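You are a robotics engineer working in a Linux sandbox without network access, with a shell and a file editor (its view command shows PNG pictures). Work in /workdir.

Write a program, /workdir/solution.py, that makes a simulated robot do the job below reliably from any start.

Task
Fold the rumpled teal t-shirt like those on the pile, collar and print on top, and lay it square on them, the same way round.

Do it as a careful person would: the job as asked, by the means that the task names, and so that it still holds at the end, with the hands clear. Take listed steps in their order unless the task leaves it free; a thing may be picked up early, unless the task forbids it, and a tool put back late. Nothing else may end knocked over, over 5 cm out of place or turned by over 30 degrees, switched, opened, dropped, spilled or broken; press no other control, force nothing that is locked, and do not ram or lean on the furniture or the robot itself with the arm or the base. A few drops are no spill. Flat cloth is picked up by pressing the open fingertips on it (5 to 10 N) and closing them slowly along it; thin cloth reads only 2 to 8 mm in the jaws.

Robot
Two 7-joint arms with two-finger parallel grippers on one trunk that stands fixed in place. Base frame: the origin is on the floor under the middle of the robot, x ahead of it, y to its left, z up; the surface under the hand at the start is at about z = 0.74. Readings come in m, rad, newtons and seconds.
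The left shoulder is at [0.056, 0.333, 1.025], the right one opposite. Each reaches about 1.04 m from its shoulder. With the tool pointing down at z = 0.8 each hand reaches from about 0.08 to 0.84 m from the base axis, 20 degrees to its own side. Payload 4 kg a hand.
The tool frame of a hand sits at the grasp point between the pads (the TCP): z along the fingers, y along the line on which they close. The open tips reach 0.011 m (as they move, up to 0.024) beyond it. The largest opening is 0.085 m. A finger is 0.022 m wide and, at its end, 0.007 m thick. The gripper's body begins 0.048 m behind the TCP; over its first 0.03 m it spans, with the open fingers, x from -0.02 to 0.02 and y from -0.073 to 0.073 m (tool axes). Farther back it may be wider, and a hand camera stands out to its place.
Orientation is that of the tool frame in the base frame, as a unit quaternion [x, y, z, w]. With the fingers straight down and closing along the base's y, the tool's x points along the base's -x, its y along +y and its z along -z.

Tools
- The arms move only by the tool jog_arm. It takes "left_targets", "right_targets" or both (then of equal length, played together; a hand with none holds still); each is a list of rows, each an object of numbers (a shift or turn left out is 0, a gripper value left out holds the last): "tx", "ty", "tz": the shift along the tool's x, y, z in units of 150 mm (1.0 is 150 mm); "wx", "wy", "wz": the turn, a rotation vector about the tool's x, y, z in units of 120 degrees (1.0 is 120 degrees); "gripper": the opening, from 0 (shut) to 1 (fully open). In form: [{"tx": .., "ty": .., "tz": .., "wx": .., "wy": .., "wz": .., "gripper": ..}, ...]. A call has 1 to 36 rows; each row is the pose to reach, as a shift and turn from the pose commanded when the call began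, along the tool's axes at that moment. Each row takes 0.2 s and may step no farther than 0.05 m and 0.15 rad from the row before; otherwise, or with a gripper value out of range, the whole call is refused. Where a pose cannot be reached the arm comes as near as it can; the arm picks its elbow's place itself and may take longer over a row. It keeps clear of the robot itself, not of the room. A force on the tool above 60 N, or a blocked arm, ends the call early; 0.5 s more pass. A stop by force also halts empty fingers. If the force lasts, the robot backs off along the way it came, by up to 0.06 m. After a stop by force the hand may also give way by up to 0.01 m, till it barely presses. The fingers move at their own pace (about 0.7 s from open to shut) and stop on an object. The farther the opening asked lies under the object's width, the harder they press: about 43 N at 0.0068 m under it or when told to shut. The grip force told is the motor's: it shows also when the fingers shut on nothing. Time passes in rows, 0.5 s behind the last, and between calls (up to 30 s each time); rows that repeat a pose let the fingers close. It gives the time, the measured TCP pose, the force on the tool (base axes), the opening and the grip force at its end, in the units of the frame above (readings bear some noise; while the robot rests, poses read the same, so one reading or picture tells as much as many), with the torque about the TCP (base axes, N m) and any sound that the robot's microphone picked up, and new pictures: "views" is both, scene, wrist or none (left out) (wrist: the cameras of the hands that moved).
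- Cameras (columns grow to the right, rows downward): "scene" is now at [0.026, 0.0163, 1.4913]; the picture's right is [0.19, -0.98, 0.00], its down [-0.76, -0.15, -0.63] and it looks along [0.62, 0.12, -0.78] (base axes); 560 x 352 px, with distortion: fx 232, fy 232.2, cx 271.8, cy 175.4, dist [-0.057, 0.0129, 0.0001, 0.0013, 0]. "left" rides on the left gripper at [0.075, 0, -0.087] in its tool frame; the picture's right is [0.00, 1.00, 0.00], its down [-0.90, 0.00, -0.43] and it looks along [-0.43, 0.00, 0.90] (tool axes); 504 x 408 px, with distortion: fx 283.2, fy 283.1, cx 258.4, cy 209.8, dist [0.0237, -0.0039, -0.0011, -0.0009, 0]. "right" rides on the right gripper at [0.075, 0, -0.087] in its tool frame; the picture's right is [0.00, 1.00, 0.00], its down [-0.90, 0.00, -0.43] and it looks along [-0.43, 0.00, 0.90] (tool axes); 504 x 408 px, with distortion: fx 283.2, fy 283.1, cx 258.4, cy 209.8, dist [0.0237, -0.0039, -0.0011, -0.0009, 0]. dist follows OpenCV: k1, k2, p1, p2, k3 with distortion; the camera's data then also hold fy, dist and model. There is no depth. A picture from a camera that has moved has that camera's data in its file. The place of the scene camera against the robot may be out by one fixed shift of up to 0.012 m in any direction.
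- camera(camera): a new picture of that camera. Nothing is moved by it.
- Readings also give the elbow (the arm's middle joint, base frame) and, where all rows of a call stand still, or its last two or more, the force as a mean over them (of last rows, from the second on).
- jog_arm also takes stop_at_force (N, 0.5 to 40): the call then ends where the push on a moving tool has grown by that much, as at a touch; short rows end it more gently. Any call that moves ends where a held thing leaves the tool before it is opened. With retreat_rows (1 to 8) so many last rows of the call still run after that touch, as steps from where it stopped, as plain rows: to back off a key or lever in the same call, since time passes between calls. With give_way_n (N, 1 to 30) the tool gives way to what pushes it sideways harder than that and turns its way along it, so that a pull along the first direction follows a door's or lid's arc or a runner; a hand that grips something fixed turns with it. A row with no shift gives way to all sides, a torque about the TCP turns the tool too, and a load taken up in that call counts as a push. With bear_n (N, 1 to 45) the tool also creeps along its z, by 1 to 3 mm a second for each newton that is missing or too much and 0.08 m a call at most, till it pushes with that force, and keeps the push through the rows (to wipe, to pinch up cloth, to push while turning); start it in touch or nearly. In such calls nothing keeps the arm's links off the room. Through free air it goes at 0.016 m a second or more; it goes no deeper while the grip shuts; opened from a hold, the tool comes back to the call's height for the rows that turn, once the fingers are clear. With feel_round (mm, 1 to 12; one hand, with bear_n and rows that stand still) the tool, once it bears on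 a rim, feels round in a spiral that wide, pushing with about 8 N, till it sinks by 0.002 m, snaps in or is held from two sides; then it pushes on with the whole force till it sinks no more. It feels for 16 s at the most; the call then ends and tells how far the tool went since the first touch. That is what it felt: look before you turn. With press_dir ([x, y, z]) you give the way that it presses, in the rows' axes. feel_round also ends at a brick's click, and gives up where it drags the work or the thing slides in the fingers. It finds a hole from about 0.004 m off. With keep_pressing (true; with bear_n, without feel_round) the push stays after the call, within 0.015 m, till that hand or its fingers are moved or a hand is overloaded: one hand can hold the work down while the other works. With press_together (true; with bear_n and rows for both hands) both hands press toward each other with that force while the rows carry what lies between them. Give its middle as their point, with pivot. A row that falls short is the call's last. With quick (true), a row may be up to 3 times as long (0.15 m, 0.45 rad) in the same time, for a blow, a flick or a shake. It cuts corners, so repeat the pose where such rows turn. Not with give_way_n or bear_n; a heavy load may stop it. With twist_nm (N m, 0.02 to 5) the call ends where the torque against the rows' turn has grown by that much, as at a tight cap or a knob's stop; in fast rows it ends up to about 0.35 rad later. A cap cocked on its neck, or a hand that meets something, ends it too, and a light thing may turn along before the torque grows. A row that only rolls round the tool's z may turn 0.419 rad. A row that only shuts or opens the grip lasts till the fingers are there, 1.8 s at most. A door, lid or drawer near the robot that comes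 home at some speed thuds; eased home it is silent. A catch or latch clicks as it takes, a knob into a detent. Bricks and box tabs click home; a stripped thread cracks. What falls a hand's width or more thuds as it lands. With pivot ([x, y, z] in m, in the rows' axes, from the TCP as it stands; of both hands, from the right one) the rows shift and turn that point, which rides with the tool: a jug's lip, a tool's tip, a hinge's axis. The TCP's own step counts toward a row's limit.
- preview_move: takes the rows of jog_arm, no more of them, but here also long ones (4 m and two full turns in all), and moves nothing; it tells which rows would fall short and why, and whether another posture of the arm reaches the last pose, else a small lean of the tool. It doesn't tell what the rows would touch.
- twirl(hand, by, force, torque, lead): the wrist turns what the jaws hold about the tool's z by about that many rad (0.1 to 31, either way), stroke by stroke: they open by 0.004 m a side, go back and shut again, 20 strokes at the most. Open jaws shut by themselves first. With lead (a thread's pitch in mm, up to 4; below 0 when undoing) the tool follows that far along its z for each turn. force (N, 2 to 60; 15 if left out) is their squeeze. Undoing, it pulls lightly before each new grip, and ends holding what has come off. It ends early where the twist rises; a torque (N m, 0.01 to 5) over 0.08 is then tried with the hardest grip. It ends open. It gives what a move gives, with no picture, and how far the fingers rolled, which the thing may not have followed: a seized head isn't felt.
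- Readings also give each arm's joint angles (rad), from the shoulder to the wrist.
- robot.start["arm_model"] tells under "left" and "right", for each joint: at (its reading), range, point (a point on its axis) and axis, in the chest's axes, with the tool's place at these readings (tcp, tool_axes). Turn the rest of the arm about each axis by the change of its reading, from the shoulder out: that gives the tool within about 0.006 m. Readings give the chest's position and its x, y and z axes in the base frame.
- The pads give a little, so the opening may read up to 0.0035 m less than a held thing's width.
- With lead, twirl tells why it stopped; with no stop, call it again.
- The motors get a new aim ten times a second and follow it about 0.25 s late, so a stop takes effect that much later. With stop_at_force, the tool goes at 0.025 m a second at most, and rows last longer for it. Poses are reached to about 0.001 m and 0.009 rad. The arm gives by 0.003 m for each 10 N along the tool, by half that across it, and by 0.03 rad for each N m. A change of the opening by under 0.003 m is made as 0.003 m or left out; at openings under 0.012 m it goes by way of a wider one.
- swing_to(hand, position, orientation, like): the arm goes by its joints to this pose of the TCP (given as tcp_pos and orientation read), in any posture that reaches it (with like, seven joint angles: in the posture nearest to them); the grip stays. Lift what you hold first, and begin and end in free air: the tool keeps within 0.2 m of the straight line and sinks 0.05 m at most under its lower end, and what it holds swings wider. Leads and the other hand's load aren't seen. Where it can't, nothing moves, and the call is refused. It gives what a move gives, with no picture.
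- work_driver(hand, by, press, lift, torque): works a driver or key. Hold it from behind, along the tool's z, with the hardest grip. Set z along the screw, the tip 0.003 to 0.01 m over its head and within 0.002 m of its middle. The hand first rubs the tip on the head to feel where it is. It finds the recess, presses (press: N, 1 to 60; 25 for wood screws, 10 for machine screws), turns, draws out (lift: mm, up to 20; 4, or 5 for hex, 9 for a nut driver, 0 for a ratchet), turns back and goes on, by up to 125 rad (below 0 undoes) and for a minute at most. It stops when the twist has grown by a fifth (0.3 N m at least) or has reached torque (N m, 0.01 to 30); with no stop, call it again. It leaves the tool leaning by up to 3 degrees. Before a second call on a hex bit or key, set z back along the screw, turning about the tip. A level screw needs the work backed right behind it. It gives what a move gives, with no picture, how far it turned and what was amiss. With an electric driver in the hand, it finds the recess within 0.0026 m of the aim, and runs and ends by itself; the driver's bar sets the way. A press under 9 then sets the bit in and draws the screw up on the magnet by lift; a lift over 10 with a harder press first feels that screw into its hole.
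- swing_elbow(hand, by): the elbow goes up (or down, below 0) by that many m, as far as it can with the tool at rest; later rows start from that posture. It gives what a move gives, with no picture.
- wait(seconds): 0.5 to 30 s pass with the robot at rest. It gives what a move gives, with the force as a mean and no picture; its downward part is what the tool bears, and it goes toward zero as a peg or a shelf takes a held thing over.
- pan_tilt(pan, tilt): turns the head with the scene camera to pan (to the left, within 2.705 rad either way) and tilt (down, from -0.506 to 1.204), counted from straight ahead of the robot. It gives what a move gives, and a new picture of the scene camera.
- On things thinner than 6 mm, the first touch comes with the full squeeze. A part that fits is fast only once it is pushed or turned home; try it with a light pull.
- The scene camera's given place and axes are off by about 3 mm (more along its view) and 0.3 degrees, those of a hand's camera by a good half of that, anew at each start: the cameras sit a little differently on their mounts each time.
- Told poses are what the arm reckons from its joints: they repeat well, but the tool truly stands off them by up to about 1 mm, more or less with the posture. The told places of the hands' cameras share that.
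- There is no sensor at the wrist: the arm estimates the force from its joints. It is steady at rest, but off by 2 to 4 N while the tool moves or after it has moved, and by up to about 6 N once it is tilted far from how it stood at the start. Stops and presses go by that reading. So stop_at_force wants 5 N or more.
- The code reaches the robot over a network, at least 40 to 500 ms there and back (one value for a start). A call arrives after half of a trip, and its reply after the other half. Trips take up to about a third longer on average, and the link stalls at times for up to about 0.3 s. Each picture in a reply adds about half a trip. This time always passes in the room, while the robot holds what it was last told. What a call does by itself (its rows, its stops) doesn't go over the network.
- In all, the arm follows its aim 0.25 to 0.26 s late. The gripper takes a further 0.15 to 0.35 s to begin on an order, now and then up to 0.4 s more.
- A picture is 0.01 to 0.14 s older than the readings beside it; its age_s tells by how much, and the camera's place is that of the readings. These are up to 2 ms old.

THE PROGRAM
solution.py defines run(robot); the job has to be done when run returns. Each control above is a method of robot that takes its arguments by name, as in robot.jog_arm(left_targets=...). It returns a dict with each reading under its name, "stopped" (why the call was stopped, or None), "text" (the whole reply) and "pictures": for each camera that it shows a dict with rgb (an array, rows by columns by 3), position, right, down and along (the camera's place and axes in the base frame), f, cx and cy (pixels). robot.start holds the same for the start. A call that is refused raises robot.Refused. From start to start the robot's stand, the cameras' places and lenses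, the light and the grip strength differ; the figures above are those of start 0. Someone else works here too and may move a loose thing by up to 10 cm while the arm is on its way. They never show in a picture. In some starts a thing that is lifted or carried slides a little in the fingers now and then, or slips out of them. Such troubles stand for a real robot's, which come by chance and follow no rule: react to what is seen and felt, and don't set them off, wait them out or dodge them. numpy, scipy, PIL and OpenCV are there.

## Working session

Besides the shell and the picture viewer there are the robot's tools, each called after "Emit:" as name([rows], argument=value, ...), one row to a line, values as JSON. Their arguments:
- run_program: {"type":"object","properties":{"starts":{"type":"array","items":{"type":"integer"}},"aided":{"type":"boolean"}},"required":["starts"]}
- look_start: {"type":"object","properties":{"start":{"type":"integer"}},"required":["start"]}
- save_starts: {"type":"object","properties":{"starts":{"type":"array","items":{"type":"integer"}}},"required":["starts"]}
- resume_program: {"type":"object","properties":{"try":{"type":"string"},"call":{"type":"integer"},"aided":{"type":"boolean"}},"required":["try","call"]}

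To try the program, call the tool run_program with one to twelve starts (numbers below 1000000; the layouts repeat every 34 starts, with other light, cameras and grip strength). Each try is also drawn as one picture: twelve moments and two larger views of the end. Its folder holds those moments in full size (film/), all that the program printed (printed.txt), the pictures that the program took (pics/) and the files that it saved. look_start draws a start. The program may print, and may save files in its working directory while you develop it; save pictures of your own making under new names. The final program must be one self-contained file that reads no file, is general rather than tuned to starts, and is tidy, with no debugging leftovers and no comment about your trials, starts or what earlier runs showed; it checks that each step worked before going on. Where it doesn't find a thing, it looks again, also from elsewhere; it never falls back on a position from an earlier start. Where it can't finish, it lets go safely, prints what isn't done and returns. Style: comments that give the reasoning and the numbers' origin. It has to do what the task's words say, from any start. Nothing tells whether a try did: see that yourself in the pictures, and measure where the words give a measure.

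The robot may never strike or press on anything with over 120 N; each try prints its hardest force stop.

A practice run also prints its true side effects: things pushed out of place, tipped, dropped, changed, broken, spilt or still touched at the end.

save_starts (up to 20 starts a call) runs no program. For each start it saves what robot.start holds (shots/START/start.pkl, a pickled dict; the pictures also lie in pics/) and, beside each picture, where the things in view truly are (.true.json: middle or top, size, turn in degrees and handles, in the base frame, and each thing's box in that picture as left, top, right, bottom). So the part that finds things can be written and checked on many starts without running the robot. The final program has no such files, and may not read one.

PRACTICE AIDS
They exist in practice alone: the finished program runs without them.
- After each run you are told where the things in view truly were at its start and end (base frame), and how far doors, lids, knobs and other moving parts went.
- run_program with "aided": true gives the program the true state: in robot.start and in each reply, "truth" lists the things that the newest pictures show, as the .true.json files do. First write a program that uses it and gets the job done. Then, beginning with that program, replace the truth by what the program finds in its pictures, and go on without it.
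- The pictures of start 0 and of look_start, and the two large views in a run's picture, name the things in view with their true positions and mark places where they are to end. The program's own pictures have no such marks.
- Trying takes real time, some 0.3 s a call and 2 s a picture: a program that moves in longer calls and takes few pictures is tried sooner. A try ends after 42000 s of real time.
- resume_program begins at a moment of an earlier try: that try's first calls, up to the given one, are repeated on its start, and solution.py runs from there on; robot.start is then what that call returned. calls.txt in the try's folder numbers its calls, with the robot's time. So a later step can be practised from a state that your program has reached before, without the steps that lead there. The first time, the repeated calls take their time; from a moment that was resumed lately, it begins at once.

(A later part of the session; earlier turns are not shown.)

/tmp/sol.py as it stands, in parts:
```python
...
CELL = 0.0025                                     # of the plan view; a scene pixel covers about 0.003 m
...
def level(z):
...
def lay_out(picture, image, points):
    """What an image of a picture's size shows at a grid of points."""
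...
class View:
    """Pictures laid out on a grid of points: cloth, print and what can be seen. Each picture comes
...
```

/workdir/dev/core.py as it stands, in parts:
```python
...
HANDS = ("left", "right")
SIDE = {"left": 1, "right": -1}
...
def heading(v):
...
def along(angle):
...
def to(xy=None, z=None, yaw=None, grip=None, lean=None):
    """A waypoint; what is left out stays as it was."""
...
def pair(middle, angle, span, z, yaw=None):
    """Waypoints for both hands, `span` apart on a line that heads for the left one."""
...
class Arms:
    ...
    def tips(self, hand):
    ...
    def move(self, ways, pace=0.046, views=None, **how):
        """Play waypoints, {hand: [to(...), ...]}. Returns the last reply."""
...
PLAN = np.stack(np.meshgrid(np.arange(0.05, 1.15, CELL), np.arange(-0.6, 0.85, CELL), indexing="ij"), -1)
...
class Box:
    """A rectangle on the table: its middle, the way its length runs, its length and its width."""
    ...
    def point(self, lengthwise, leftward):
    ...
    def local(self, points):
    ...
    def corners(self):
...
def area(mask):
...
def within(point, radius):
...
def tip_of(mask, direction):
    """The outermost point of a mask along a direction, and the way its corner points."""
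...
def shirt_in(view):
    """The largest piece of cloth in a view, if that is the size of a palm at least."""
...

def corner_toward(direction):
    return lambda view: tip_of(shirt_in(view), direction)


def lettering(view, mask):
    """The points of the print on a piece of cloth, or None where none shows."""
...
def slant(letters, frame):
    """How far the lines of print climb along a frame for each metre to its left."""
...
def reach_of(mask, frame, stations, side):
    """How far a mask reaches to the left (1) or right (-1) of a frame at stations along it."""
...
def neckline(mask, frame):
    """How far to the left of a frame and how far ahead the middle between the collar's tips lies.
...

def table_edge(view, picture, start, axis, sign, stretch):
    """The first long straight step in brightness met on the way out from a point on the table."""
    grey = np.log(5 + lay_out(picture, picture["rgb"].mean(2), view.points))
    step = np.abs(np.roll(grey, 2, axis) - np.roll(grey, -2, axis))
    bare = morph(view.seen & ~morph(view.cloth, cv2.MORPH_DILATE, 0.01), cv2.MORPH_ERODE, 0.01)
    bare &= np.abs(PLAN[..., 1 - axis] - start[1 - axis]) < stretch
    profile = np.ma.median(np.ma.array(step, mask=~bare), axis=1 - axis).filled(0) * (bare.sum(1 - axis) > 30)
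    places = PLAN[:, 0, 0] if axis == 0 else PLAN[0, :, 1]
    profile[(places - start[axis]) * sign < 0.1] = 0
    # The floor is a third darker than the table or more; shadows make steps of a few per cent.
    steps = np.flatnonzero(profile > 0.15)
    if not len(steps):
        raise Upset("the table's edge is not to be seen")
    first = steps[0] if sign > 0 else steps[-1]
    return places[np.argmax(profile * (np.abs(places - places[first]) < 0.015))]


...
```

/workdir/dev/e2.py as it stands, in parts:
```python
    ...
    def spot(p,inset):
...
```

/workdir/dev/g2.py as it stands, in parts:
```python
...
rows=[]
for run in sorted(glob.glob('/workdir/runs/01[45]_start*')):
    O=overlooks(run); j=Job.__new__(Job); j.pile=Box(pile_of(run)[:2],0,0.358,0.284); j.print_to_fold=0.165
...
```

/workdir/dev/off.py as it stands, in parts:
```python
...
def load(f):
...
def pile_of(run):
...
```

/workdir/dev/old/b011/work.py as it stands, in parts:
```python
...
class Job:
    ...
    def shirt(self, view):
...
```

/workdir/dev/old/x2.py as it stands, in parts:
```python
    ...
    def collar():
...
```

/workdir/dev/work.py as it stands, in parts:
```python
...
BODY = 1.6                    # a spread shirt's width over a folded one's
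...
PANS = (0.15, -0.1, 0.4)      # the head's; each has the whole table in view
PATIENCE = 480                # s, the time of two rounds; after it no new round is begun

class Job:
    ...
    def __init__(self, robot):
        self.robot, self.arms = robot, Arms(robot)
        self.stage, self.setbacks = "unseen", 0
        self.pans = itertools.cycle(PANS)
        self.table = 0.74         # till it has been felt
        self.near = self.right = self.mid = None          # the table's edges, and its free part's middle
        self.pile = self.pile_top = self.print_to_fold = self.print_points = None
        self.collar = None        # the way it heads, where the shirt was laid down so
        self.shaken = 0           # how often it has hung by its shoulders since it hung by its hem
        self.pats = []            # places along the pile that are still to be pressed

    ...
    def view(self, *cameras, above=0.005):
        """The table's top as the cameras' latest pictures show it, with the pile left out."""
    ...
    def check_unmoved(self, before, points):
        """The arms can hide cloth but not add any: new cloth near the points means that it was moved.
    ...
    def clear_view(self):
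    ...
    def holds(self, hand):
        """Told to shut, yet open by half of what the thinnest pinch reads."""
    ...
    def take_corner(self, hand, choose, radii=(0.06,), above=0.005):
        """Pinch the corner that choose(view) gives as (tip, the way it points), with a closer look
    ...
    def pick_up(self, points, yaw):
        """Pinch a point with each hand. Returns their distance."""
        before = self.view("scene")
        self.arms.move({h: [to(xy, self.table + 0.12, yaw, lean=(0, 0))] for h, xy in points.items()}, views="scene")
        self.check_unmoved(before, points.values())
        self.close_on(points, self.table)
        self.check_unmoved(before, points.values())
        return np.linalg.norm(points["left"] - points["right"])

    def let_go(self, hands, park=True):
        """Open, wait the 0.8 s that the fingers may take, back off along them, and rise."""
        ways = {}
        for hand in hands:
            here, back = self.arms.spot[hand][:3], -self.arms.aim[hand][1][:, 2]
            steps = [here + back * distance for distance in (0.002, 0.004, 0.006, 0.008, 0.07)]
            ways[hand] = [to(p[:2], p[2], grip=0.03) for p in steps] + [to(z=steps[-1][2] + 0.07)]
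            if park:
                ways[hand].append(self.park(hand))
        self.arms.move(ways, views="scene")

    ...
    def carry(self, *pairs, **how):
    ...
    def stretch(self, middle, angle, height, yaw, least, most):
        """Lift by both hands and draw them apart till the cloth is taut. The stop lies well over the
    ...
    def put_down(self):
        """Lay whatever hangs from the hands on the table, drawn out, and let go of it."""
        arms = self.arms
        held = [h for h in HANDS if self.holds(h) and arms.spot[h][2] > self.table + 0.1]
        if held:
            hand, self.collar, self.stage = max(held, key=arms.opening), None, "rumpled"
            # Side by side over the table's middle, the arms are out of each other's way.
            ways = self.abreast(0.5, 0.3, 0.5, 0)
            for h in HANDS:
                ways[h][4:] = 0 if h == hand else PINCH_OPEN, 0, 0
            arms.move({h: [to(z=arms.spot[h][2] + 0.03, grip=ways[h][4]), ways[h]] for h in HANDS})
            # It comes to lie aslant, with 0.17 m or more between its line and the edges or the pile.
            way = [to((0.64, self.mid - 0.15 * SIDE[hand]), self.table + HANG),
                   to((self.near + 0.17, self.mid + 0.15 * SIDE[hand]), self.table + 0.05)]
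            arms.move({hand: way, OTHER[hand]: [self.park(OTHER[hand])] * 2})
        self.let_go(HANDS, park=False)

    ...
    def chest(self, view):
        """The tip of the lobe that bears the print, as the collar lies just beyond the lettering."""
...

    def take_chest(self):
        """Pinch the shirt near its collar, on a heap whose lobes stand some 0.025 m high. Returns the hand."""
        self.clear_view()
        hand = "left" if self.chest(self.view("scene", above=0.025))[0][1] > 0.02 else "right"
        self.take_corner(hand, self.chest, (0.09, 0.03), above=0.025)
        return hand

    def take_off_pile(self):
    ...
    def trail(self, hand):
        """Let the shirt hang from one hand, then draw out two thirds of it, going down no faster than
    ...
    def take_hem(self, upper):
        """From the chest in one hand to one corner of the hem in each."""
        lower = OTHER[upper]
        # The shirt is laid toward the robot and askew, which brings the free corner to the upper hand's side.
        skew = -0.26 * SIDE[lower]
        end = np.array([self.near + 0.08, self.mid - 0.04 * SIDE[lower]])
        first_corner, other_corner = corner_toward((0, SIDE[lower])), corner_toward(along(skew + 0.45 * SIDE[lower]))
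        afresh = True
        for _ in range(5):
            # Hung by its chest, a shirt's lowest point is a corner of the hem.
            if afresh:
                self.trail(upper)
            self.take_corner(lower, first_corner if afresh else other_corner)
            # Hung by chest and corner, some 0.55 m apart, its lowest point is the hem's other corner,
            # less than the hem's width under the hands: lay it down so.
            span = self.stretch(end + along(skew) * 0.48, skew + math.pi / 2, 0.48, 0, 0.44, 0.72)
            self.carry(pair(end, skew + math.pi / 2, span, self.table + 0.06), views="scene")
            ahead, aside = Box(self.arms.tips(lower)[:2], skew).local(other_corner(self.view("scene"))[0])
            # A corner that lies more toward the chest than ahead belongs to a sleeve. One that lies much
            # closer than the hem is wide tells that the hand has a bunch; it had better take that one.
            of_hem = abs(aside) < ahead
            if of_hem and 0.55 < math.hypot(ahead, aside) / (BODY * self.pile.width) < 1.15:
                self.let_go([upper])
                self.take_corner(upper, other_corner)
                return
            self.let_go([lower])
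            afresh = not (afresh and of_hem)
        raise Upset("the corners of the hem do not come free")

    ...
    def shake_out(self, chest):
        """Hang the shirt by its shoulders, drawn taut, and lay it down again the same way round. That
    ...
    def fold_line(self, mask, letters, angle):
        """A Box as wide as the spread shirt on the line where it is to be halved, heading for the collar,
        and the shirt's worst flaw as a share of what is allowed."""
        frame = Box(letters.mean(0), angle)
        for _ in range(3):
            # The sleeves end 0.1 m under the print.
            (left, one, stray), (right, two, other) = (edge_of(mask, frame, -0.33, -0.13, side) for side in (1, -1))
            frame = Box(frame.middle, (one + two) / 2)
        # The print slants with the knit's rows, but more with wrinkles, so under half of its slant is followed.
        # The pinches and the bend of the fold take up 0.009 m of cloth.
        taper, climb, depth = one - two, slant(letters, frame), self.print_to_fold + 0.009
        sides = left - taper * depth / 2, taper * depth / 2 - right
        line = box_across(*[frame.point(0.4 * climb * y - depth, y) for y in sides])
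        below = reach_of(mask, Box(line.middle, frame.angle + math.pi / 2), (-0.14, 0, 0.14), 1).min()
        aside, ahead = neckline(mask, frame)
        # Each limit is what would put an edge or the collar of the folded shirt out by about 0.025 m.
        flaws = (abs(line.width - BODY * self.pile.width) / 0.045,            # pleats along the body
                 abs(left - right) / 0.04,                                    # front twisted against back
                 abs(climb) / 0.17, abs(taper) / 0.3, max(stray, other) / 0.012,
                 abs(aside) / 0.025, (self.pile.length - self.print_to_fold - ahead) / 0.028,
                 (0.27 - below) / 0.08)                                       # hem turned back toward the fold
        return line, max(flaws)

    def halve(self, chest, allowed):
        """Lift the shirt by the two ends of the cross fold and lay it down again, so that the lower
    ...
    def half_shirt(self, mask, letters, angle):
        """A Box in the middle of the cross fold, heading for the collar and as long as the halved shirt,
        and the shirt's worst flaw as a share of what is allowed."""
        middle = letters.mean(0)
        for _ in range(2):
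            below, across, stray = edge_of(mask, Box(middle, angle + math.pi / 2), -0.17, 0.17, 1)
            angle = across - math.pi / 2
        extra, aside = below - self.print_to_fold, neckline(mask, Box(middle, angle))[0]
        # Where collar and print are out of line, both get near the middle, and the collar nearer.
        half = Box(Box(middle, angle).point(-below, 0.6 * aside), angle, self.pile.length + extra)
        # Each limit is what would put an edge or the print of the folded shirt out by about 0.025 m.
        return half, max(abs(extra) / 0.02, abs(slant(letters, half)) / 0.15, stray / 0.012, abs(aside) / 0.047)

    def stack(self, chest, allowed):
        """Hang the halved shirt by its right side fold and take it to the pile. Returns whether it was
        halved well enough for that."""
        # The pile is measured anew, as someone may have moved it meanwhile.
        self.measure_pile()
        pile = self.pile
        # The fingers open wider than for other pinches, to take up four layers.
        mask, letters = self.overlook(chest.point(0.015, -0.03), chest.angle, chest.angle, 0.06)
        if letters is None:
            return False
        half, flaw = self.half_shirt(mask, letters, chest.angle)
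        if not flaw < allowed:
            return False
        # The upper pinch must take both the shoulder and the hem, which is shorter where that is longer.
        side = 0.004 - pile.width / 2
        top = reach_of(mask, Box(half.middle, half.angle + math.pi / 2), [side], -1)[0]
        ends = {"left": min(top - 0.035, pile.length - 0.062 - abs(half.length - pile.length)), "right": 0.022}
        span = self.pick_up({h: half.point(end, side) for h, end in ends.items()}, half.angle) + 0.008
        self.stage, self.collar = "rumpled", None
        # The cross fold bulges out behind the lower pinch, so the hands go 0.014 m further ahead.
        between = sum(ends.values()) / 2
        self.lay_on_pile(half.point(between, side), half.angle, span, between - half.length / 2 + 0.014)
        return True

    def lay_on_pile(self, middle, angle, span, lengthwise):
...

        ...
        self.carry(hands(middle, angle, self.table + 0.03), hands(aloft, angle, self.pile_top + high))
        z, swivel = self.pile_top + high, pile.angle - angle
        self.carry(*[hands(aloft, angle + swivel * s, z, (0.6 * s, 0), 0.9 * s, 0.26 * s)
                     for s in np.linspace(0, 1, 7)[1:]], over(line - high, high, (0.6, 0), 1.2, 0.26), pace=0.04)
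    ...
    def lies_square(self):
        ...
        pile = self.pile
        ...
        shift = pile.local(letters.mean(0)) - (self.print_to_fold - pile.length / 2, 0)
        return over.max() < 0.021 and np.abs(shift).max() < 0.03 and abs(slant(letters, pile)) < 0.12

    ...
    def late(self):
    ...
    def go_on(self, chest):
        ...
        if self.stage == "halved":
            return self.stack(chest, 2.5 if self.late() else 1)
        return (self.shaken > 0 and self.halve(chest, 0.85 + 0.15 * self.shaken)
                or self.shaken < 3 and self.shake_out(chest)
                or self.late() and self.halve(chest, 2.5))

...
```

```bash
cd /workdir/dev; python - <<'E'
import re,numpy as np
for l in open('/tmp/g2.txt'):
    g=lambda k,n=0: float(re.findall(k+r' (-?[\d.]+)',l)[n])
    a,b,L=g('flat ahead'),g('below'),g(' L'); c=-1 if 'TOWARD' in l else 1
    d=0.6*np.clip(0.195-a,0,0.045)-0.007+0.004*c-0.009
    b+=d; L+=d; e=b-0.163
    print(l[:20],round(a,3),'below',round(b,3),'L',round(L,3),np.round([(0.357-L)/0.022,(L-0.357)/0.027,(L-0.357+e)/0.045,-e/0.022],2))
E
cat feat.py | head -60
```

```text
014_start14 TOWARD x 0.184 below 0.158 L 0.354 [ 0.15 -0.13 -0.2   0.25]
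014_start16 away x 0 0.179 below 0.16 L 0.358 [-0.03  0.02 -0.06  0.15]
014_start26 away x 0 0.175 below 0.169 L 0.357 [ 0.    0.    0.13 -0.27]
014_start28 away x 0 0.151 below 0.189 L 0.356 [ 0.03 -0.02  0.57 -1.2 ]
014_start29 TOWARD x 0.178 below 0.164 L 0.342 [ 0.67 -0.55 -0.3  -0.05]
014_start30 away x 0 0.179 below 0.171 L 0.36 [-0.12  0.1   0.23 -0.35]
014_start31 away x 0 0.159 below 0.181 L 0.365 [-0.35  0.28  0.56 -0.8 ]
014_start32 TOWARD x 0.16 below 0.17 L 0.336 [ 0.95 -0.78 -0.31 -0.32]
014_start34 away x 0 0.181 below 0.145 L 0.345 [ 0.53 -0.43 -0.65  0.8 ]
014_start35 away x 0 0.174 below 0.174 L 0.366 [-0.39  0.32  0.43 -0.48]
015_start118 away x  0.173 below 0.166 L 0.348 [ 0.4  -0.33 -0.12 -0.15]
015_start119 away x  0.183 below 0.167 L 0.363 [-0.28  0.23  0.23 -0.19]
015_start120 TOWARD  0.169 below 0.172 L 0.358 [-0.03  0.02  0.2  -0.39]
015_start121 TOWARD  0.189 below 0.178 L 0.377 [-0.89  0.73  0.76 -0.66]
015_start121 away x  0.18 below 0.164 L 0.355 [ 0.09 -0.07 -0.02 -0.05]
015_start122 away x  0.184 below 0.174 L 0.378 [-0.94  0.76  0.69 -0.48]
015_start123 TOWARD  0.172 below 0.166 L 0.361 [-0.17  0.14  0.15 -0.13]
015_start124 away x  0.176 below 0.188 L 0.382 [-1.15  0.94  1.13 -1.15]
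015_start124 TOWARD  0.186 below 0.177 L 0.371 [-0.65  0.53  0.64 -0.65]
015_start125 away x  0.168 below 0.164 L 0.35 [ 0.31 -0.25 -0.12 -0.05]
015_start126 away x  0.173 below 0.162 L 0.36 [-0.15  0.12  0.05  0.04]
015_start127 away x  0.178 below 0.164 L 0.357 [-0.01  0.01  0.03 -0.05]
015_start128 TOWARD  0.163 below 0.179 L 0.357 [-0.01  0.01  0.36 -0.74]
from off import *
import sys,os
def shot(f):
    p=load(f); hidden=np.zeros(p['rgb'].shape[:2],bool)
    z=p['along']*0.902+p['down']*-0.432; x=p['along']*-0.432+p['down']*-0.902
    tcp=p['position']-x*0.075+z*0.087
    hidden[int(pixels(p,tcp+x*0.013+z*(SHUT_TIP+0.003))[1]):]=1
    return p,hidden
def overlooks(run):
    out=[]
    for f in sorted(glob.glob(run+'/pics/*_right.json')):
        l=f.replace('_right','_left')
        if not os.path.exists(l): continue
        a,b=json.load(open(f)),json.load(open(l))
        if all(1.2<q['position'][2]<1.3 and q['along'][2]<-0.8 for q in(a,b)) and abs(a['position'][2]-b['position'][2])<0.04 and 0.2<np.linalg.norm(np.array(a['position'])-b["position"])<0.42: out.append((l[:-5]+'.png',f[:-5]+'.png'))
    return out
def view_of(run,pair):
    v=View(level(0.745),*[shot(f) for f in pair]); c=pile_of(run)[:2]
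    v.cloth&=~Box(c,0,0.42,0.34).mask(); m=largest(morph(v.cloth,cv2.MORPH_OPEN,0.005))
    return v,v.cloth&morph(m,cv2.MORPH_DILATE,0.01)
def marks(v,m):
    k=v.print&m; k&=largest(morph(k,cv2.MORPH_DILATE,0.025)); return PLAN[k]
def printshape(P,frame):
    l=frame.local(P); l-=l.mean(0)
    w,u=np.linalg.eigh(l.T@l); pca=math.atan(u[0,1]/u[1,1])
    st=np.linspace(-0.075,0.075,16); top=np.array([l[np.abs(l[:,1]-s)<0.008,0].max(initial=-1) for s in st])
    c=np.polyfit(st,top,2); return pca,c[1],c[0]
if __name__=='__main__':
  for s in sys.argv[2].split(','):
    run=f'/workdir/runs/{sys.argv[1]}_start{s}'; O=overlooks(run); txt=open(run+'/printed.txt').read()
    ang=math.radians(ast.literal_eval(re.findall(r'flat\? (\[.*?\])',txt)[-1])[-1])
    v,m=view_of(run,O[0]); P=marks(v,m); frame=Box(P.mean(0),ang)
    for _ in range(3):
        (left,one,_),(right,two,_)=(edge_of(m,frame,-0.33,-0.13,side) for side in(1,-1)); frame=Box(frame.point(0,(left-right)/2),(one+two)/2,0,left+right)
    fr=Box(P.mean(0),frame.angle+math.pi/2)
    sh=reach_of(m,fr,(0.19,0.139,-0.139,-0.19),-1)
    print(s,len(O),'flat conv',round(one-two,3),'print',np.round(printshape(P,frame),3),'off',frame.local(P.mean(0))[1].round(3),'shoulders',sh.round(3))
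    if len(O)>1:
        h=ast.literal_eval(re.findall(r'half\? (\[.*?\])',txt)[-1]); v,m=view_of(run,O[1]); P=marks(v,m)
        print('       half depth',h[0],'print',np.round(printshape(P,Box(P.mean(0),math.radians(h[2]))),3))
```

```bash
cd /workdir/dev; python - <<'E'
import re
w=open('work.py').read(); c=open('core.py').read()
def rep(a,b,core=False):
    global w,c
    s=c if core else w
    assert s.count(a)==1,(s.count(a),a)
    if core: c=s.replace(a,b)
    else: w=s.replace(a,b)

# 1, 2: fold depth and gates
rep('''        # The print slants with the knit's rows, but more with wrinkles, so under half of its slant is followed.
        # The pinches and the bend of the fold take up 0.009 m of cloth.
        taper, climb, depth = one - two, slant(letters, frame), self.print_to_fold + 0.009
        sides =''','''        aside, ahead = neckline(mask, frame)
        short = self.pile.length - self.print_to_fold - ahead
        # Where wrinkles have shortened the chest, the fold goes lower, to share the error between print and
        # collar. It comes out 0.004 m further from the robot than it is pinched, and a half that is too
        # short does less harm than one that is too long.
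        depth = self.print_to_fold + 0.6 * np.clip(short, 0, 0.045) + 0.004 * math.cos(angle) - 0.007
        # The print slants with the knit's rows, but more with wrinkles, so under half of its slant is followed.
        taper, climb = one - two, slant(letters, frame)
        sides =''')
rep('''        aside, ahead = neckline(mask, frame)
        # Each limit is what would put an edge or the collar of the folded shirt out by about 0.025 m.
        flaws = (abs(line.width - BODY * self.pile.width) / 0.045,            # pleats along the body
                 abs(left - right) / 0.04,                                    # front twisted against back
                 abs(climb) / 0.17, abs(taper) / 0.3, max(stray, other) / 0.012,
                 abs(aside) / 0.025, (self.pile.length - self.print_to_fold - ahead) / 0.028,
                 (0.27 - below) / 0.08)                                       # hem turned back toward the fold
''','''        # Each limit is what would put an edge or the collar of the folded shirt out by about 0.025 m.
        flaws = (abs(line.width - BODY * self.pile.width) / 0.05,             # pleats along the body
                 abs(left - right) / 0.062,                                   # front twisted against back
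                 abs(climb) / 0.21, abs(taper) / 0.38, max(stray, other) / 0.015, abs(aside) / 0.036, short / 0.042,
                 (0.27 - below) / 0.1)                                        # hem turned back toward the fold
''')
rep('''        """A Box in the middle of the cross fold, heading for the collar and as long as the halved shirt,
        and the shirt's worst flaw as a share of what is allowed."""''','''        """A Box in the middle of the cross fold, heading for the collar and as long as the halved shirt;
        how much further the print lies from the fold than the pile's; and the worst flaw, as in fold_line."""''')
rep('''        extra, aside = below - self.print_to_fold, neckline(mask, Box(middle, angle))[0]
        # Where collar and print are out of line, both get near the middle, and the collar nearer.
        half = Box(Box(middle, angle).point(-below, 0.6 * aside), angle, self.pile.length + extra)
        # Each limit is what would put an edge or the print of the folded shirt out by about 0.025 m.
        return half, max(abs(extra) / 0.02, abs(slant(letters, half)) / 0.15, stray / 0.012, abs(aside) / 0.047)
''','''        aside, ahead = neckline(mask, Box(middle, angle))
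        # Where collar and print are out of line, both get near the middle, and the collar nearer.
        half = Box(Box(middle, angle).point(-below, 0.7 * aside), angle, below + ahead)
        extra, longer = below - self.print_to_fold, half.length - self.pile.length
        flaws = (abs(longer) / 0.027, -extra / 0.025,
                 (longer + extra) / 0.047,                                    # shoulders far beyond the hem
                 abs(slant(letters, half)) / 0.15, stray / 0.012, abs(aside) / 0.052)
        return half, extra, max(flaws)
''')
rep("half, flaw = self.half_shirt(","half, extra, flaw = self.half_shirt(")
rep("pile.length - 0.062 - abs(half.length - pile.length))","pile.length - 0.062 - abs(extra))")
rep('''        self.stage, self.collar = "rumpled", None
        # The cross fold bulges out behind the lower pinch, so the hands go 0.014 m further ahead.''','''        # The cross fold bulges out behind the lower pinch, so the hands go 0.01 m further ahead.''')
rep("between - half.length / 2 + 0.014)","between - half.length / 2 + 0.01)")
rep('''        z, swivel = self.pile_top + high, pile.angle - angle
''','''        self.stage, self.collar = "rumpled", None
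        z, swivel = self.pile_top + high, pile.angle - angle
''')
rep("np.abs(shift).max() < 0.03 and","np.abs(shift).max() < 0.04 and")
rep('''            return self.stack(chest, 2.5 if self.late() else 1)
        return (self.shaken > 0 and self.halve(chest, 0.85 + 0.15 * self.shaken)
                or self.shaken < 3 and self.shake_out(chest)
                or self.late() and self.halve(chest, 2.5))''','''            return self.stack(chest, 2 if self.late() else 1)
        return (self.shaken > 0 and self.halve(chest, 0.4 + 0.3 * self.shaken)
                or self.shaken < 2 and self.shake_out(chest)
                or self.late() and self.halve(chest, 2))''')

# 3: pinch beside the collar where the shirt lies out
rep('''def table_edge(''','''def beside_collar(mask, letters, hint):
    """On a shirt that lies out, flat or halved, a point on the shoulder next to the collar and the way
    the collar heads; else None. That way runs across the lines of print and off the cloth's middle,
    or with the hint, a unit vector, where the print is within 0.05 m of that middle."""
    middle = letters.mean(0)
    up = np.linalg.eigh(np.cov(letters.T))[1][:, 0]
    frame = Box(middle, heading(up * np.sign(up @ (middle - PLAN[mask].mean(0) + 0.05 * hint))))
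    # At 0.11 m to either side, the shoulders lie 0.17 m over the print.
    tops = reach_of(mask, Box(middle, frame.angle + math.pi / 2), (0.11, -0.11), -1)
    best = np.argmin(np.abs(tops - 0.17))
    if area(mask) < 0.12 or abs(tops[best] - 0.17) > 0.05:
        return None
    return frame.point(tops[best], (0.11, -0.11)[best]), frame.axes[0]


def table_edge(''',core=True)
rep('''    def take_chest(self):
        """Pinch the shirt near its collar, on a heap whose lobes stand some 0.025 m high. Returns the hand."""
        self.clear_view()
        hand = "left" if self.chest(self.view("scene", above=0.025))[0][1] > 0.02 else "right"
        self.take_corner(hand, self.chest, (0.09, 0.03), above=0.025)
        return hand
''','''    def shoulder(self, view):
        """The point beside the collar, where a pinch takes the upper half alone even of a halved shirt."""
        mask = shirt_in(view)
        letters, hint = lettering(view, mask), np.zeros(2) if self.collar is None else along(self.collar)
        return None if letters is None else beside_collar(mask, letters, hint)

    def take_chest(self):
        """Pinch the shirt near its collar. The lobes of a heap stand some 0.025 m high. Returns the hand."""
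        self.clear_view()
        if self.shoulder(self.view("scene")):
            choose, radii, above = lambda view: self.shoulder(view) or self.chest(view), (0.04,), 0.005
        else:
            choose, radii, above = self.chest, (0.09, 0.03), 0.025
        hand = "left" if choose(self.view("scene", above=above))[0][1] > 0.02 else "right"
        self.take_corner(hand, choose, radii, above)
        return hand
''')

# 4: take_hem
rep('''def corner_toward(direction):
    return lambda view: tip_of(shirt_in(view), direction)
''','''def corner_toward(direction, region=True):
    return lambda view: tip_of(shirt_in(view) & region, direction)
''',core=True)
rep('''        skew = -0.26 * SIDE[lower]
        end = np.array([self.near + 0.08, self.mid - 0.04 * SIDE[lower]])
        first_corner, other_corner = corner_toward((0, SIDE[lower])), corner_toward(along(skew + 0.45 * SIDE[lower]))
        afresh = True
        for _ in range(5):
            # Hung by its chest, a shirt's lowest point is a corner of the hem.
            if afresh:
                self.trail(upper)
            self.take_corner(lower, first_corner if afresh else other_corner)
''','''        skew, outward = -0.26 * SIDE[lower], along(0.19 * SIDE[lower])
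        x, y = self.near + 0.08, self.mid - 0.04 * SIDE[lower]
        better = None
        for _ in range(5):
            # Hung by its chest, a shirt's lowest point is a corner of the hem.
            if not better:
                self.trail(upper)
            self.take_corner(lower, better or corner_toward((0, SIDE[lower])))
''')
rep('''            span = self.stretch(end + along(skew) * 0.48, skew + math.pi / 2, 0.48, 0, 0.44, 0.72)
            self.carry(pair(end, skew + math.pi / 2, span, self.table + 0.06), views="scene")
            ahead, aside = Box(self.arms.tips(lower)[:2], skew).local(other_corner(self.view("scene"))[0])
''','''            span = self.stretch((x, y) + along(skew) * 0.48, skew + math.pi / 2, 0.48, 0, 0.44, 0.72)
            # The left hand comes down a hand's breadth short of the pile.
            end = np.array([x, min(y, self.pile.corners()[:, 1].min() - 0.06 - span / 2)])
            self.carry(pair(end, skew + math.pi / 2, span, self.table + 0.06), views="scene")
            tip = corner_toward(outward)(self.view("scene"))[0]
            ahead, aside = Box(self.arms.tips(lower)[:2], skew).local(tip)
''')
rep("self.take_corner(upper, other_corner)","self.take_corner(upper, corner_toward(outward))")
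rep("            afresh = not (afresh and of_hem)\n","            better = corner_toward(outward, within(tip, 0.1)) if of_hem and not better else None\n")

# 5
rep("PATIENCE = 480                # s, the time of two rounds; after it no new round is begun","PATIENCE = 600                # s, the time of two slow rounds; after it no new round is begun")

# 6: early slip
rep('''        self.pats = []  ''','''        self.taken = {}           # where the hands have picked up a shirt that lay flat or halved
        self.pats = []  ''')
rep('''        self.check_unmoved(before, points.values())
        return np.linalg''','''        self.check_unmoved(before, points.values())
        self.taken = points
        return np.linalg''')
rep('''        ways = {}
        for hand in hands:
            here, back''','''        ways, self.taken = {}, {}
        for hand in hands:
            here, back''')
rep('''        """Lay whatever hangs from the hands on the table, drawn out, and let go of it."""
        arms = self.arms
        held = [h for h in HANDS if self.holds(h) and arms.spot[h][2] > self.table + 0.1]
        if held:
''','''        """Lay whatever hangs from the hands on the table, drawn out, and let go of it."""
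        arms = self.arms
        held = [h for h in HANDS if self.holds(h) and arms.spot[h][2] > self.table + 0.05]
        lifts = [np.linalg.norm(arms.tips(h) - np.append(xy, self.table)) for h, xy in self.taken.items()]
        if held and max(lifts, default=1) < 0.25:
            # So little lifted, most of the shirt still lies as it did: put back, it needs one more shake at most.
            arms.move({h: [to(self.taken[h], self.table + 0.02)] for h in held}, pace=0.035)
            self.shaken = min(self.shaken, 1)
        elif any(arms.spot[h][2] > self.table + 0.1 for h in held):
''')
open('work.py','w').write(w); open('core.py','w').write(c)
E
cat core.py work.py > /tmp/s.py; python -m py_compile /tmp/s.py; awk 'length>120' /tmp/s.py; grep -n "def put_down" -A24 work.py; cat off.py | head -40
```

```text
251:    def put_down(self):
252-        """Lay whatever hangs from the hands on the table, drawn out, and let go of it."""
253-        arms = self.arms
254-        held = [h for h in HANDS if self.holds(h) and arms.spot[h][2] > self.table + 0.05]
255-        lifts = [np.linalg.norm(arms.tips(h) - np.append(xy, self.table)) for h, xy in self.taken.items()]
256-        if held and max(lifts, default=1) < 0.25:
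257-            # So little lifted, most of the shirt still lies as it did: put back, it needs one more shake at most.
258-            arms.move({h: [to(self.taken[h], self.table + 0.02)] for h in held}, pace=0.035)
259-            self.shaken = min(self.shaken, 1)
260-        elif any(arms.spot[h][2] > self.table + 0.1 for h in held):
261-            hand, self.collar, self.stage = max(held, key=arms.opening), None, "rumpled"
262-            # Side by side over the table's middle, the arms are out of each other's way.
263-            ways = self.abreast(0.5, 0.3, 0.5, 0)
264-            for h in HANDS:
265-                ways[h][4:] = 0 if h == hand else PINCH_OPEN, 0, 0
266-            arms.move({h: [to(z=arms.spot[h][2] + 0.03, grip=ways[h][4]), ways[h]] for h in HANDS})
267-            # It comes to lie aslant, with 0.17 m or more between its line and the edges or the pile.
268-            way = [to((0.64, self.mid - 0.15 * SIDE[hand]), self.table + HANG),
269-                   to((self.near + 0.17, self.mid + 0.15 * SIDE[hand]), self.table + 0.05)]
270-            arms.move({hand: way, OTHER[hand]: [self.park(OTHER[hand])] * 2})
271-        self.let_go(HANDS, park=False)
272-
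273-    # ---- spreading
274-
275-    def chest(self, view):
import json,glob,numpy as np,re,ast
from PIL import Image
exec(open('/workdir/dev/core.py').read())
def load(f):
    p=json.load(open(f[:-4]+'.json')); p['rgb']=np.array(Image.open(f).convert('RGB'))
    for k in('position','right','down','along'): p[k]=np.array(p[k])
    return p
def pile_of(run):
    return np.array(json.load(open(f'/workdir/shots/{int(run.split("start")[1])%34}/pics/000_scene.true.json'))['things'][1]['centre'])
    return np.array(ast.literal_eval(re.search(r'pile (\[.*?\])',[l for l in open(run+'/log.txt') if l.strip().startswith('pile') and '0.769]' in l][0]).group(1)))
def truths(run):
    out=[]
    for l in open(run+'/log.txt'):
        if l.startswith('['): head=l
        m=re.match(r'\s+truth (\[\[.*?\]\]) neck (\[.*?\]) top (\S+) open (\S+) box (.*)',l)
        if m: out.append((head,np.array(ast.literal_eval(m[1])),np.array(ast.literal_eval(m[2])),float(m[3]),float(m[4]),np.array(ast.literal_eval(m[5]))))
    return out
def rect(p,c,z,half=0.24,res=0.001):
    g=np.arange(half,-half,-res); P=np.stack([*np.meshgrid(c[0]+g,c[1]+g,indexing='ij'),np.full((len(g),)*2,z)],-1)
    im=lay_out(p,p['rgb'],P); return (255*(im/255.)**0.6).astype(np.uint8)
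```

```bash
cd /workdir/dev; cat > g3.py <<'E'
from feat import *
from PIL import ImageDraw
exec(open('work.py').read())
tiles=[]
for run in sorted(glob.glob('/workdir/runs/01[45]_start*')):
    log=open(run+'/log.txt').read().split('\n')
    # calls at which both hands are parked
    parked=[]
    for i,l in enumerate(log):
        m=re.match(r'(\d+) \[.*L\[(.*?)\].*R\[(.*?)\]',l)
        if m:
            L,R=np.array(eval(m[2])),np.array(eval(m[3]))
            if abs(L[:2]-(0.42,0.42)).max()<0.01 and abs(R[:2]-(0.42,-0.42)).max()<0.01: parked.append(int(m[1]))
    seen=-9
    for n in parked:
        if n-seen<=2: seen=n; continue
        seen=n
        f=f'{run}/pics/{n:03d}_scene.png'
        if not os.path.exists(f): continue
        p=load(f); v=View(level(0.745),(p,np.zeros(p['rgb'].shape[:2],bool)))
        c=pile_of(run)[:2]; v.cloth&=~Box(c+(0.01,0.015),0,0.44,0.37).mask()
        try: m=shirt_in(v)
        except Lost: continue
        P=lettering(v,m)
        halved=area(m)<0.22 and area(m)>0.15 and P is not None and abs(np.linalg.eigh(np.cov(P.T))[1][0,1])>0.9
        r=None if P is None else beside_collar(m,P,along(math.pi/2) if halved else np.zeros(2))
        print(run[-12:],n,'area',round(area(m),3),'print',None if P is None else len(P),'first' if n==parked[0] else '',r and r[0].round(2))
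        if run[-12:].startswith('015') and run[-3:] in sys.argv[1].split(',') or n==parked[0] and r:
            im=(255*(lay_out(p,p['rgb'],v.points)/255.)**0.7).astype(np.uint8)
            px=lambda q: tuple(int(x) for x in ((q-PLAN[0,0])/CELL)[::-1])
            if r: cv2.circle(im,px(r[0]),5,(255,255,0),2); cv2.line(im,px(r[0]),px(r[0]+r[1]*0.06),(255,0,0),2)
            im=np.ascontiguousarray(im[30:390,70:400][::-1,::-1]); cv2.putText(im,f'{run[-3:]}/{n}',(3,16),0,0.6,(255,0,0),2); tiles.append(im)
cols=8
tiles+= [np.zeros_like(tiles[0])]*(-len(tiles)%cols)
Image.fromarray(np.vstack([np.hstack(tiles[i:i+cols]) for i in range(0,len(tiles),cols)])).resize((2000,int(2000/cols/330*360*len(tiles)/cols))).save('t.png')
E
python g3.py 121,124,125,128,129 | awk '{printf "%s | ", $0; if (NR%2==0) print ""}'
```

```text
015_start118 11 area 0.052 print 79 first None | 015_start118 34 area 0.019 print None  None | 
015_start118 45 area 0.823 print 6072  None | 015_start118 55 area 0.184 print None  None | 
015_start119 11 area 0.051 print 20 first None | 015_start119 34 area 0.022 print None  None | 
015_start119 45 area 0.739 print 1007  None | 015_start119 55 area 0.138 print None  None | 
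015_start120 11 area 0.05 print 43 first None | 015_start120 51 area 0.593 print 461  None | 
015_start120 62 area 0.005 print None  None | 015_start120 74 area 0.021 print None  None | 
015_start120 84 area 0.03 print 510  None | 015_start121 11 area 0.045 print 265 first None | 
015_start121 34 area 0.556 print 785  [0.41 0.02] | 015_start121 44 area 0.009 print None  None | 
015_start121 56 area 0.091 print None  None | 015_start121 66 area 0.015 print None  None | 
015_start121 70 area 0.192 print 916  [0.54 0.08] | 015_start121 91 area 0.019 print None  None | 
015_start121 115 area 0.019 print None  None | 015_start121 137 area 0.029 print None  None | 
015_start121 162 area 0.09 print None  None | 015_start121 173 area 0.655 print 2706  None | 
015_start121 183 area 0.176 print None  None | 015_start122 11 area 0.047 print 344 first None | 
015_start122 42 area 0.028 print None  None | 015_start122 53 area 0.774 print 3660  None | 
015_start122 63 area 0.161 print 2353  [0.8  0.26] | 015_start123 11 area 0.049 print 224 first None | 
015_start123 34 area 0.849 print 1388  None | 015_start123 45 area 0.014 print None  None | 
015_start123 57 area 0.023 print None  None | 015_start123 67 area 0.016 print None  None | 
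015_start124 11 area 0.051 print 63 first None | 015_start124 34 area 0.066 print None  None | 
015_start124 45 area 0.725 print 3798  None | 015_start124 57 area 0.803 print 2309  None | 
015_start124 67 area 0.169 print 547  None | 015_start124 71 area 0.185 print 962  [0.46 0.21] | 
015_start124 93 area 0.646 print 6842  None | 015_start124 125 area 0.019 print None  None | 
015_start124 158 area 0.667 print 634  [0.36 0.14] | 015_start124 169 area 0.027 print None  None | 
015_start124 179 area 0.014 print 18  None | 015_start125 11 area 0.048 print 218 first None | 
015_start125 34 area 0.045 print None  None | 015_start125 45 area 0.661 print 5798  [ 0.97 -0.1 ] | 
015_start125 57 area 0.837 print 4733  None | 015_start125 69 area 0.846 print 132  None | 
015_start125 73 area 0.279 print 504  [0.93 0.14] | 015_start125 95 area 0.064 print None  None | 
015_start125 106 area 0.613 print 4034  None | 015_start125 118 area 0.7 print 3386  None | 
015_start125 130 area 0.715 print 33  None | 015_start125 155 area 0.048 print None  None | 
015_start125 166 area 0.641 print 5655  [ 0.97 -0.09] | 015_start125 176 area 0.195 print None  None | 
015_start126 11 area 0.048 print 47 first None | 015_start126 34 area 0.064 print None  None | 
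015_start126 45 area 0.656 print 2380  None | 015_start126 55 area 0.158 print 1128  [1.04 0.54] | 
015_start127 11 area 0.051 print 24 first None | 015_start127 34 area 0.036 print None  None | 
015_start127 45 area 0.869 print 4269  None | 015_start127 55 area 0.164 print 534  [0.89 0.7 ] | 
015_start128 11 area 0.05 print 42 first None | 015_start128 34 area 0.068 print None  None | 
015_start128 45 area 0.74 print 2929  None | 015_start128 57 area 0.801 print 3058  None | 
015_start128 102 area 0.72 print 810  [0.36 0.05] | 015_start128 113 area 0.062 print None  None | 
015_start128 125 area 0.07 print None  None | 015_start128 137 area 0.034 print None  None | 
015_start128 148 area 0.021 print None  None | 015_start129 11 area 0.049 print None first None | 
015_start129 34 area 0.08 print None  None | 015_start129 45 area 0.676 print 2711  None | 
015_start129 55 area 0.058 print None  None | 015_start129 77 area 0.859 print 3733  [0.63 0.33] | 
015_start129 119 area 0.847 print 5557  None | 015_start129 136 area 0.073 print None  None | 
```

```bash
cd /workdir/runs; ls 015_start125/pics | grep png | head -50 | tr '\n' ' '; echo; ls 015_start125/pics | grep png | wc -l; head -20 015_start125/calls.txt | cut -c1-150; cat 015_start125/pics/011_scene.json; grep -n "^3[3-6] \|^7[2-4] " 015_start125/log.txt | cut -c1-150; head -5 014_start14/log.txt
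```

```text
000_left.png 000_right.png 000_scene.png 005_scene.png 006_scene.png 007_scene.png 008_scene.png 009_scene.png 010_left.png 010_right.png 010_scene.png 011_left.png 011_right.png 011_scene.png 012_left.png 012_right.png 012_scene.png 013_scene.png 014_scene.png 015_left.png 015_scene.png 016_left.png 016_scene.png 017_scene.png 018_scene.png 019_scene.png 020_right.png 020_scene.png 021_scene.png 022_scene.png 023_scene.png 024_scene.png 025_scene.png 026_scene.png 027_scene.png 028_left.png 028_scene.png 029_scene.png 030_scene.png 031_scene.png 032_scene.png 033_scene.png 034_scene.png 035_scene.png 036_scene.png 037_scene.png 038_left.png 038_right.png 038_scene.png 039_scene.png 
250
1 8.4 s swing_to
2 16.7 s swing_to
3 18.0 s pan_tilt
4 20.5 s jog_arm
5 23.5 s jog_arm
6 25.6 s jog_arm
7 27.1 s jog_arm
8 29.5 s jog_arm
9 32.2 s jog_arm
10 36.8 s jog_arm
11 40.6 s jog_arm
12 41.9 s jog_arm
13 45.5 s jog_arm
14 47.9 s jog_arm
15 50.0 s jog_arm
16 53.5 s jog_arm
17 61.1 s jog_arm
18 64.9 s jog_arm
19 67.0 s jog_arm
20 70.2 s jog_arm
{"position": [0.0227, 0.0118, 1.4863], "right": [0.1484, -0.9889, 0.0], "down": [-0.8047, -0.1208, -0.5812], "along": [0.5748, 0.0862, -0.8137], "f": 293.0, "cx": 271.8, "cy": 175.4, "fy": 293.3, "dist": [-0.057, 0.0129, 0.0001, 0.0013, 0], "model": "radial", "age_s": 0.037}79:33 [116.0|5884] L[0.253, 0.258, 0.79] F[0, -2, 1] o3.6 R[0.248, -0.198, 0.791] F[2, 1, -1] o2.4 
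81:34 [120.7|6098] L[0.418, 0.424, 1.063] F[0, 0, 0] o43.7 R[0.416, -0.424, 1.066] F[1, 1, -2] o45.6 
84:35 [121.8|6103] L[0.418, 0.424, 1.063] F[0, 1, 0] o43.7 R[0.416, -0.424, 1.066] F[1, 1, -2] o45.6 
86:36 [125.3|6117] L[0.656, 0.168, 1.161] F[-1, 1, 2] o43.7 R[0.658, -0.188, 1.161] F[0, -1, -2] o45.6 
182:72 [247.3|10471] L[0.617, 0.166, 1.162] F[1, 1, 1] o45.6 R[0.42, -0.42, 1.062] F[1, 0, -2] o46.4 
184:73 [250.4|10485] L[0.419, 0.428, 1.065] F[0, 0, 1] o45.6 R[0.42, -0.42, 1.062] F[0, 1, -1] o46.4 
186:74 [255.2|10501] L[0.42, 0.427, 1.065] F[-1, 0, 1] o45.6 R[0.756, -0.021, 0.976] F[1, 1, -2] o46.4 
[8.6|24] L[0.48, 0.3, 1.02] F[0, -1, 0] o85.1 R[0.516, -0.17, 0.963] F[-2, 1, 0] o85.1 
      q [0.09, 0.28, 0.03, 1.57, -0.0, 1.28, -0.06] [-0.11, 0.58, -0.74, 1.46, 0.4, 1.26, 2.47]
      truth [[0.607, 0.035, 0.742], [0.47, 0.012, 0.741], [0.518, 0.131, 0.743], [0.556, -0.021, 0.741]] neck [0.33, -0.011, 0.749] top 0.881 open 0.13 box [[0.331, -0.018, 0.742], [0.488, -0.088, 0.751], [0.609, 0.038, 0.753], [0.445, 0.14, 0.771]]
      pile [0.404, 0.466, 0.769] -89.0
      pile [0.409, 0.472, 0.75] -91.0
```

```bash
cd /workdir/dev; sed -i "s/{n:03d}_scene/{n+2:03d}_scene/; s/01\[45\]_start/015_start/" g3.py; python g3.py 121,124,125,128,129 | awk '{printf "%s | ", $0; if (NR%2==0) print ""}'
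```

```text
015_start118 11 area 0.052 print 79 first None | 015_start118 34 area 0.265 print 958  [0.86 0.06] | 
015_start118 45 area 0.305 print 769  [0.95 0.09] | 015_start118 55 area 0.17 print 886  [0.47 0.18] | 
015_start119 11 area 0.051 print 21 first None | 015_start119 34 area 0.26 print 946  [ 0.89 -0.06] | 
015_start119 45 area 0.298 print 1098  [ 0.92 -0.14] | 015_start119 55 area 0.181 print 1032  [0.71 0.14] | 
015_start120 11 area 0.05 print 48 first None | 015_start120 51 area 0.227 print 701  [0.33 0.03] | 
015_start120 62 area 0.307 print 996  [0.3  0.14] | 015_start120 74 area 0.276 print 914  [0.33 0.14] | 
015_start120 84 area 0.173 print 816  [0.35 0.1 ] | 015_start121 11 area 0.045 print 264 first None | 
015_start121 34 area 0.192 print 262  [0.38 0.02] | 015_start121 44 area 0.301 print 663  [ 0.23 -0.24] | 
015_start121 56 area 0.308 print 835  [ 0.21 -0.15] | 015_start121 66 area 0.192 print 910  [0.54 0.08] | 
015_start121 70 area 0.192 print 908  [0.54 0.08] | 015_start121 91 area 0.19 print None  None | 
015_start121 115 area 0.204 print None  None | 015_start121 137 area 0.283 print 885  [ 0.62 -0.3 ] | 
015_start121 162 area 0.262 print 889  [ 0.82 -0.1 ] | 015_start121 173 area 0.275 print 925  [ 0.87 -0.13] | 
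015_start121 183 area 0.166 print 921  [0.42 0.17] | 015_start122 11 area 0.047 print 354 first None | 
015_start122 42 area 0.275 print 907  [ 0.86 -0.06] | 015_start122 53 area 0.292 print 971  [ 0.9 -0.1] | 
015_start122 63 area 0.183 print 983  [0.69 0.17] | 015_start123 11 area 0.049 print 223 first None | 
015_start123 34 area 0.283 print 786  [ 0.37 -0.09] | 015_start123 45 area 0.296 print 916  [ 0.33 -0.08] | 
015_start123 57 area 0.3 print 905  [ 0.33 -0.08] | 015_start123 67 area 0.175 print 846  [0.58 0.12] | 
015_start124 11 area 0.051 print 68 first None | 015_start124 34 area 0.253 print 742  [ 0.84 -0.08] | 
015_start124 45 area 0.264 print 807  [ 0.89 -0.1 ] | 015_start124 57 area 0.279 print 880  [ 0.88 -0.12] | 
015_start124 67 area 0.185 print 959  [0.46 0.21] | 015_start124 71 area 0.185 print 957  [0.46 0.21] | 
015_start124 93 area 0.171 print 438  [0.53 0.04] | 015_start124 125 area 0.243 print 486  [ 0.42 -0.28] | 
015_start124 158 area 0.242 print 612  [ 0.31 -0.09] | 015_start124 169 area 0.313 print 794  [0.24 0.09] | 
015_start124 179 area 0.193 print 752  [0.54 0.09] | 015_start125 11 area 0.048 print 218 first None | 
015_start125 34 area 0.258 print 906  [0.81 0.08] | 015_start125 45 area 0.288 print 972  [0.9  0.13] | 
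015_start125 57 area 0.265 print 938  [0.9  0.13] | 015_start125 69 area 0.275 print 930  [0.92 0.14] | 
015_start125 73 area 0.275 print 923  [0.92 0.14] | 015_start125 95 area 0.2 print 838  [0.8  0.05] | 
015_start125 106 area 0.242 print 712  [ 0.89 -0.04] | 015_start125 118 area 0.212 print 699  [ 0.88 -0.07] | 
015_start125 130 area 0.219 print 726  [ 0.88 -0.06] | 015_start125 155 area 0.263 print 899  [0.84 0.06] | 
015_start125 166 area 0.287 print 881  [0.91 0.12] | 015_start125 176 area 0.171 print 960  [0.45 0.22] | 
015_start126 11 area 0.048 print 55 first None | 015_start126 34 area 0.27 print 810  [ 0.83 -0.08] | 
015_start126 45 area 0.272 print 847  [0.87 0.09] | 015_start126 55 area 0.167 print 815  [0.66 0.15] | 
015_start127 11 area 0.051 print 79 first None | 015_start127 34 area 0.29 print 910  [ 0.86 -0.06] | 
015_start127 45 area 0.314 print 958  [ 0.92 -0.09] | 015_start127 55 area 0.178 print 949  [0.68 0.19] | 
015_start128 11 area 0.05 print 46 first None | 015_start128 34 area 0.262 print 940  [ 0.83 -0.15] | 
015_start128 45 area 0.276 print 647  [0.87 0.08] | 015_start128 57 area 0.27 print 503  [0.88 0.07] | 
015_start128 102 area 0.248 print 434  [0.34 0.03] | 015_start128 113 area 0.268 print 640  [0.26 0.06] | 
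015_start128 125 area 0.267 print 594  [0.26 0.08] | 015_start128 137 area 0.279 print 624  [0.27 0.09] | 
015_start128 148 area 0.164 print 650  [0.54 0.08] | 015_start129 11 area 0.05 print 53 first None | 
015_start129 34 area 0.252 print 824  [0.86 0.06] | 015_start129 45 area 0.264 print 819  [0.88 0.09] | 
015_start129 55 area 0.06 print None  None | 015_start129 77 area 0.22 print 332  [0.84 0.25] | 
015_start129 119 area 0.205 print 617  [ 0.57 -0.11] | 015_start129 136 area 0.075 print None  None | 
```

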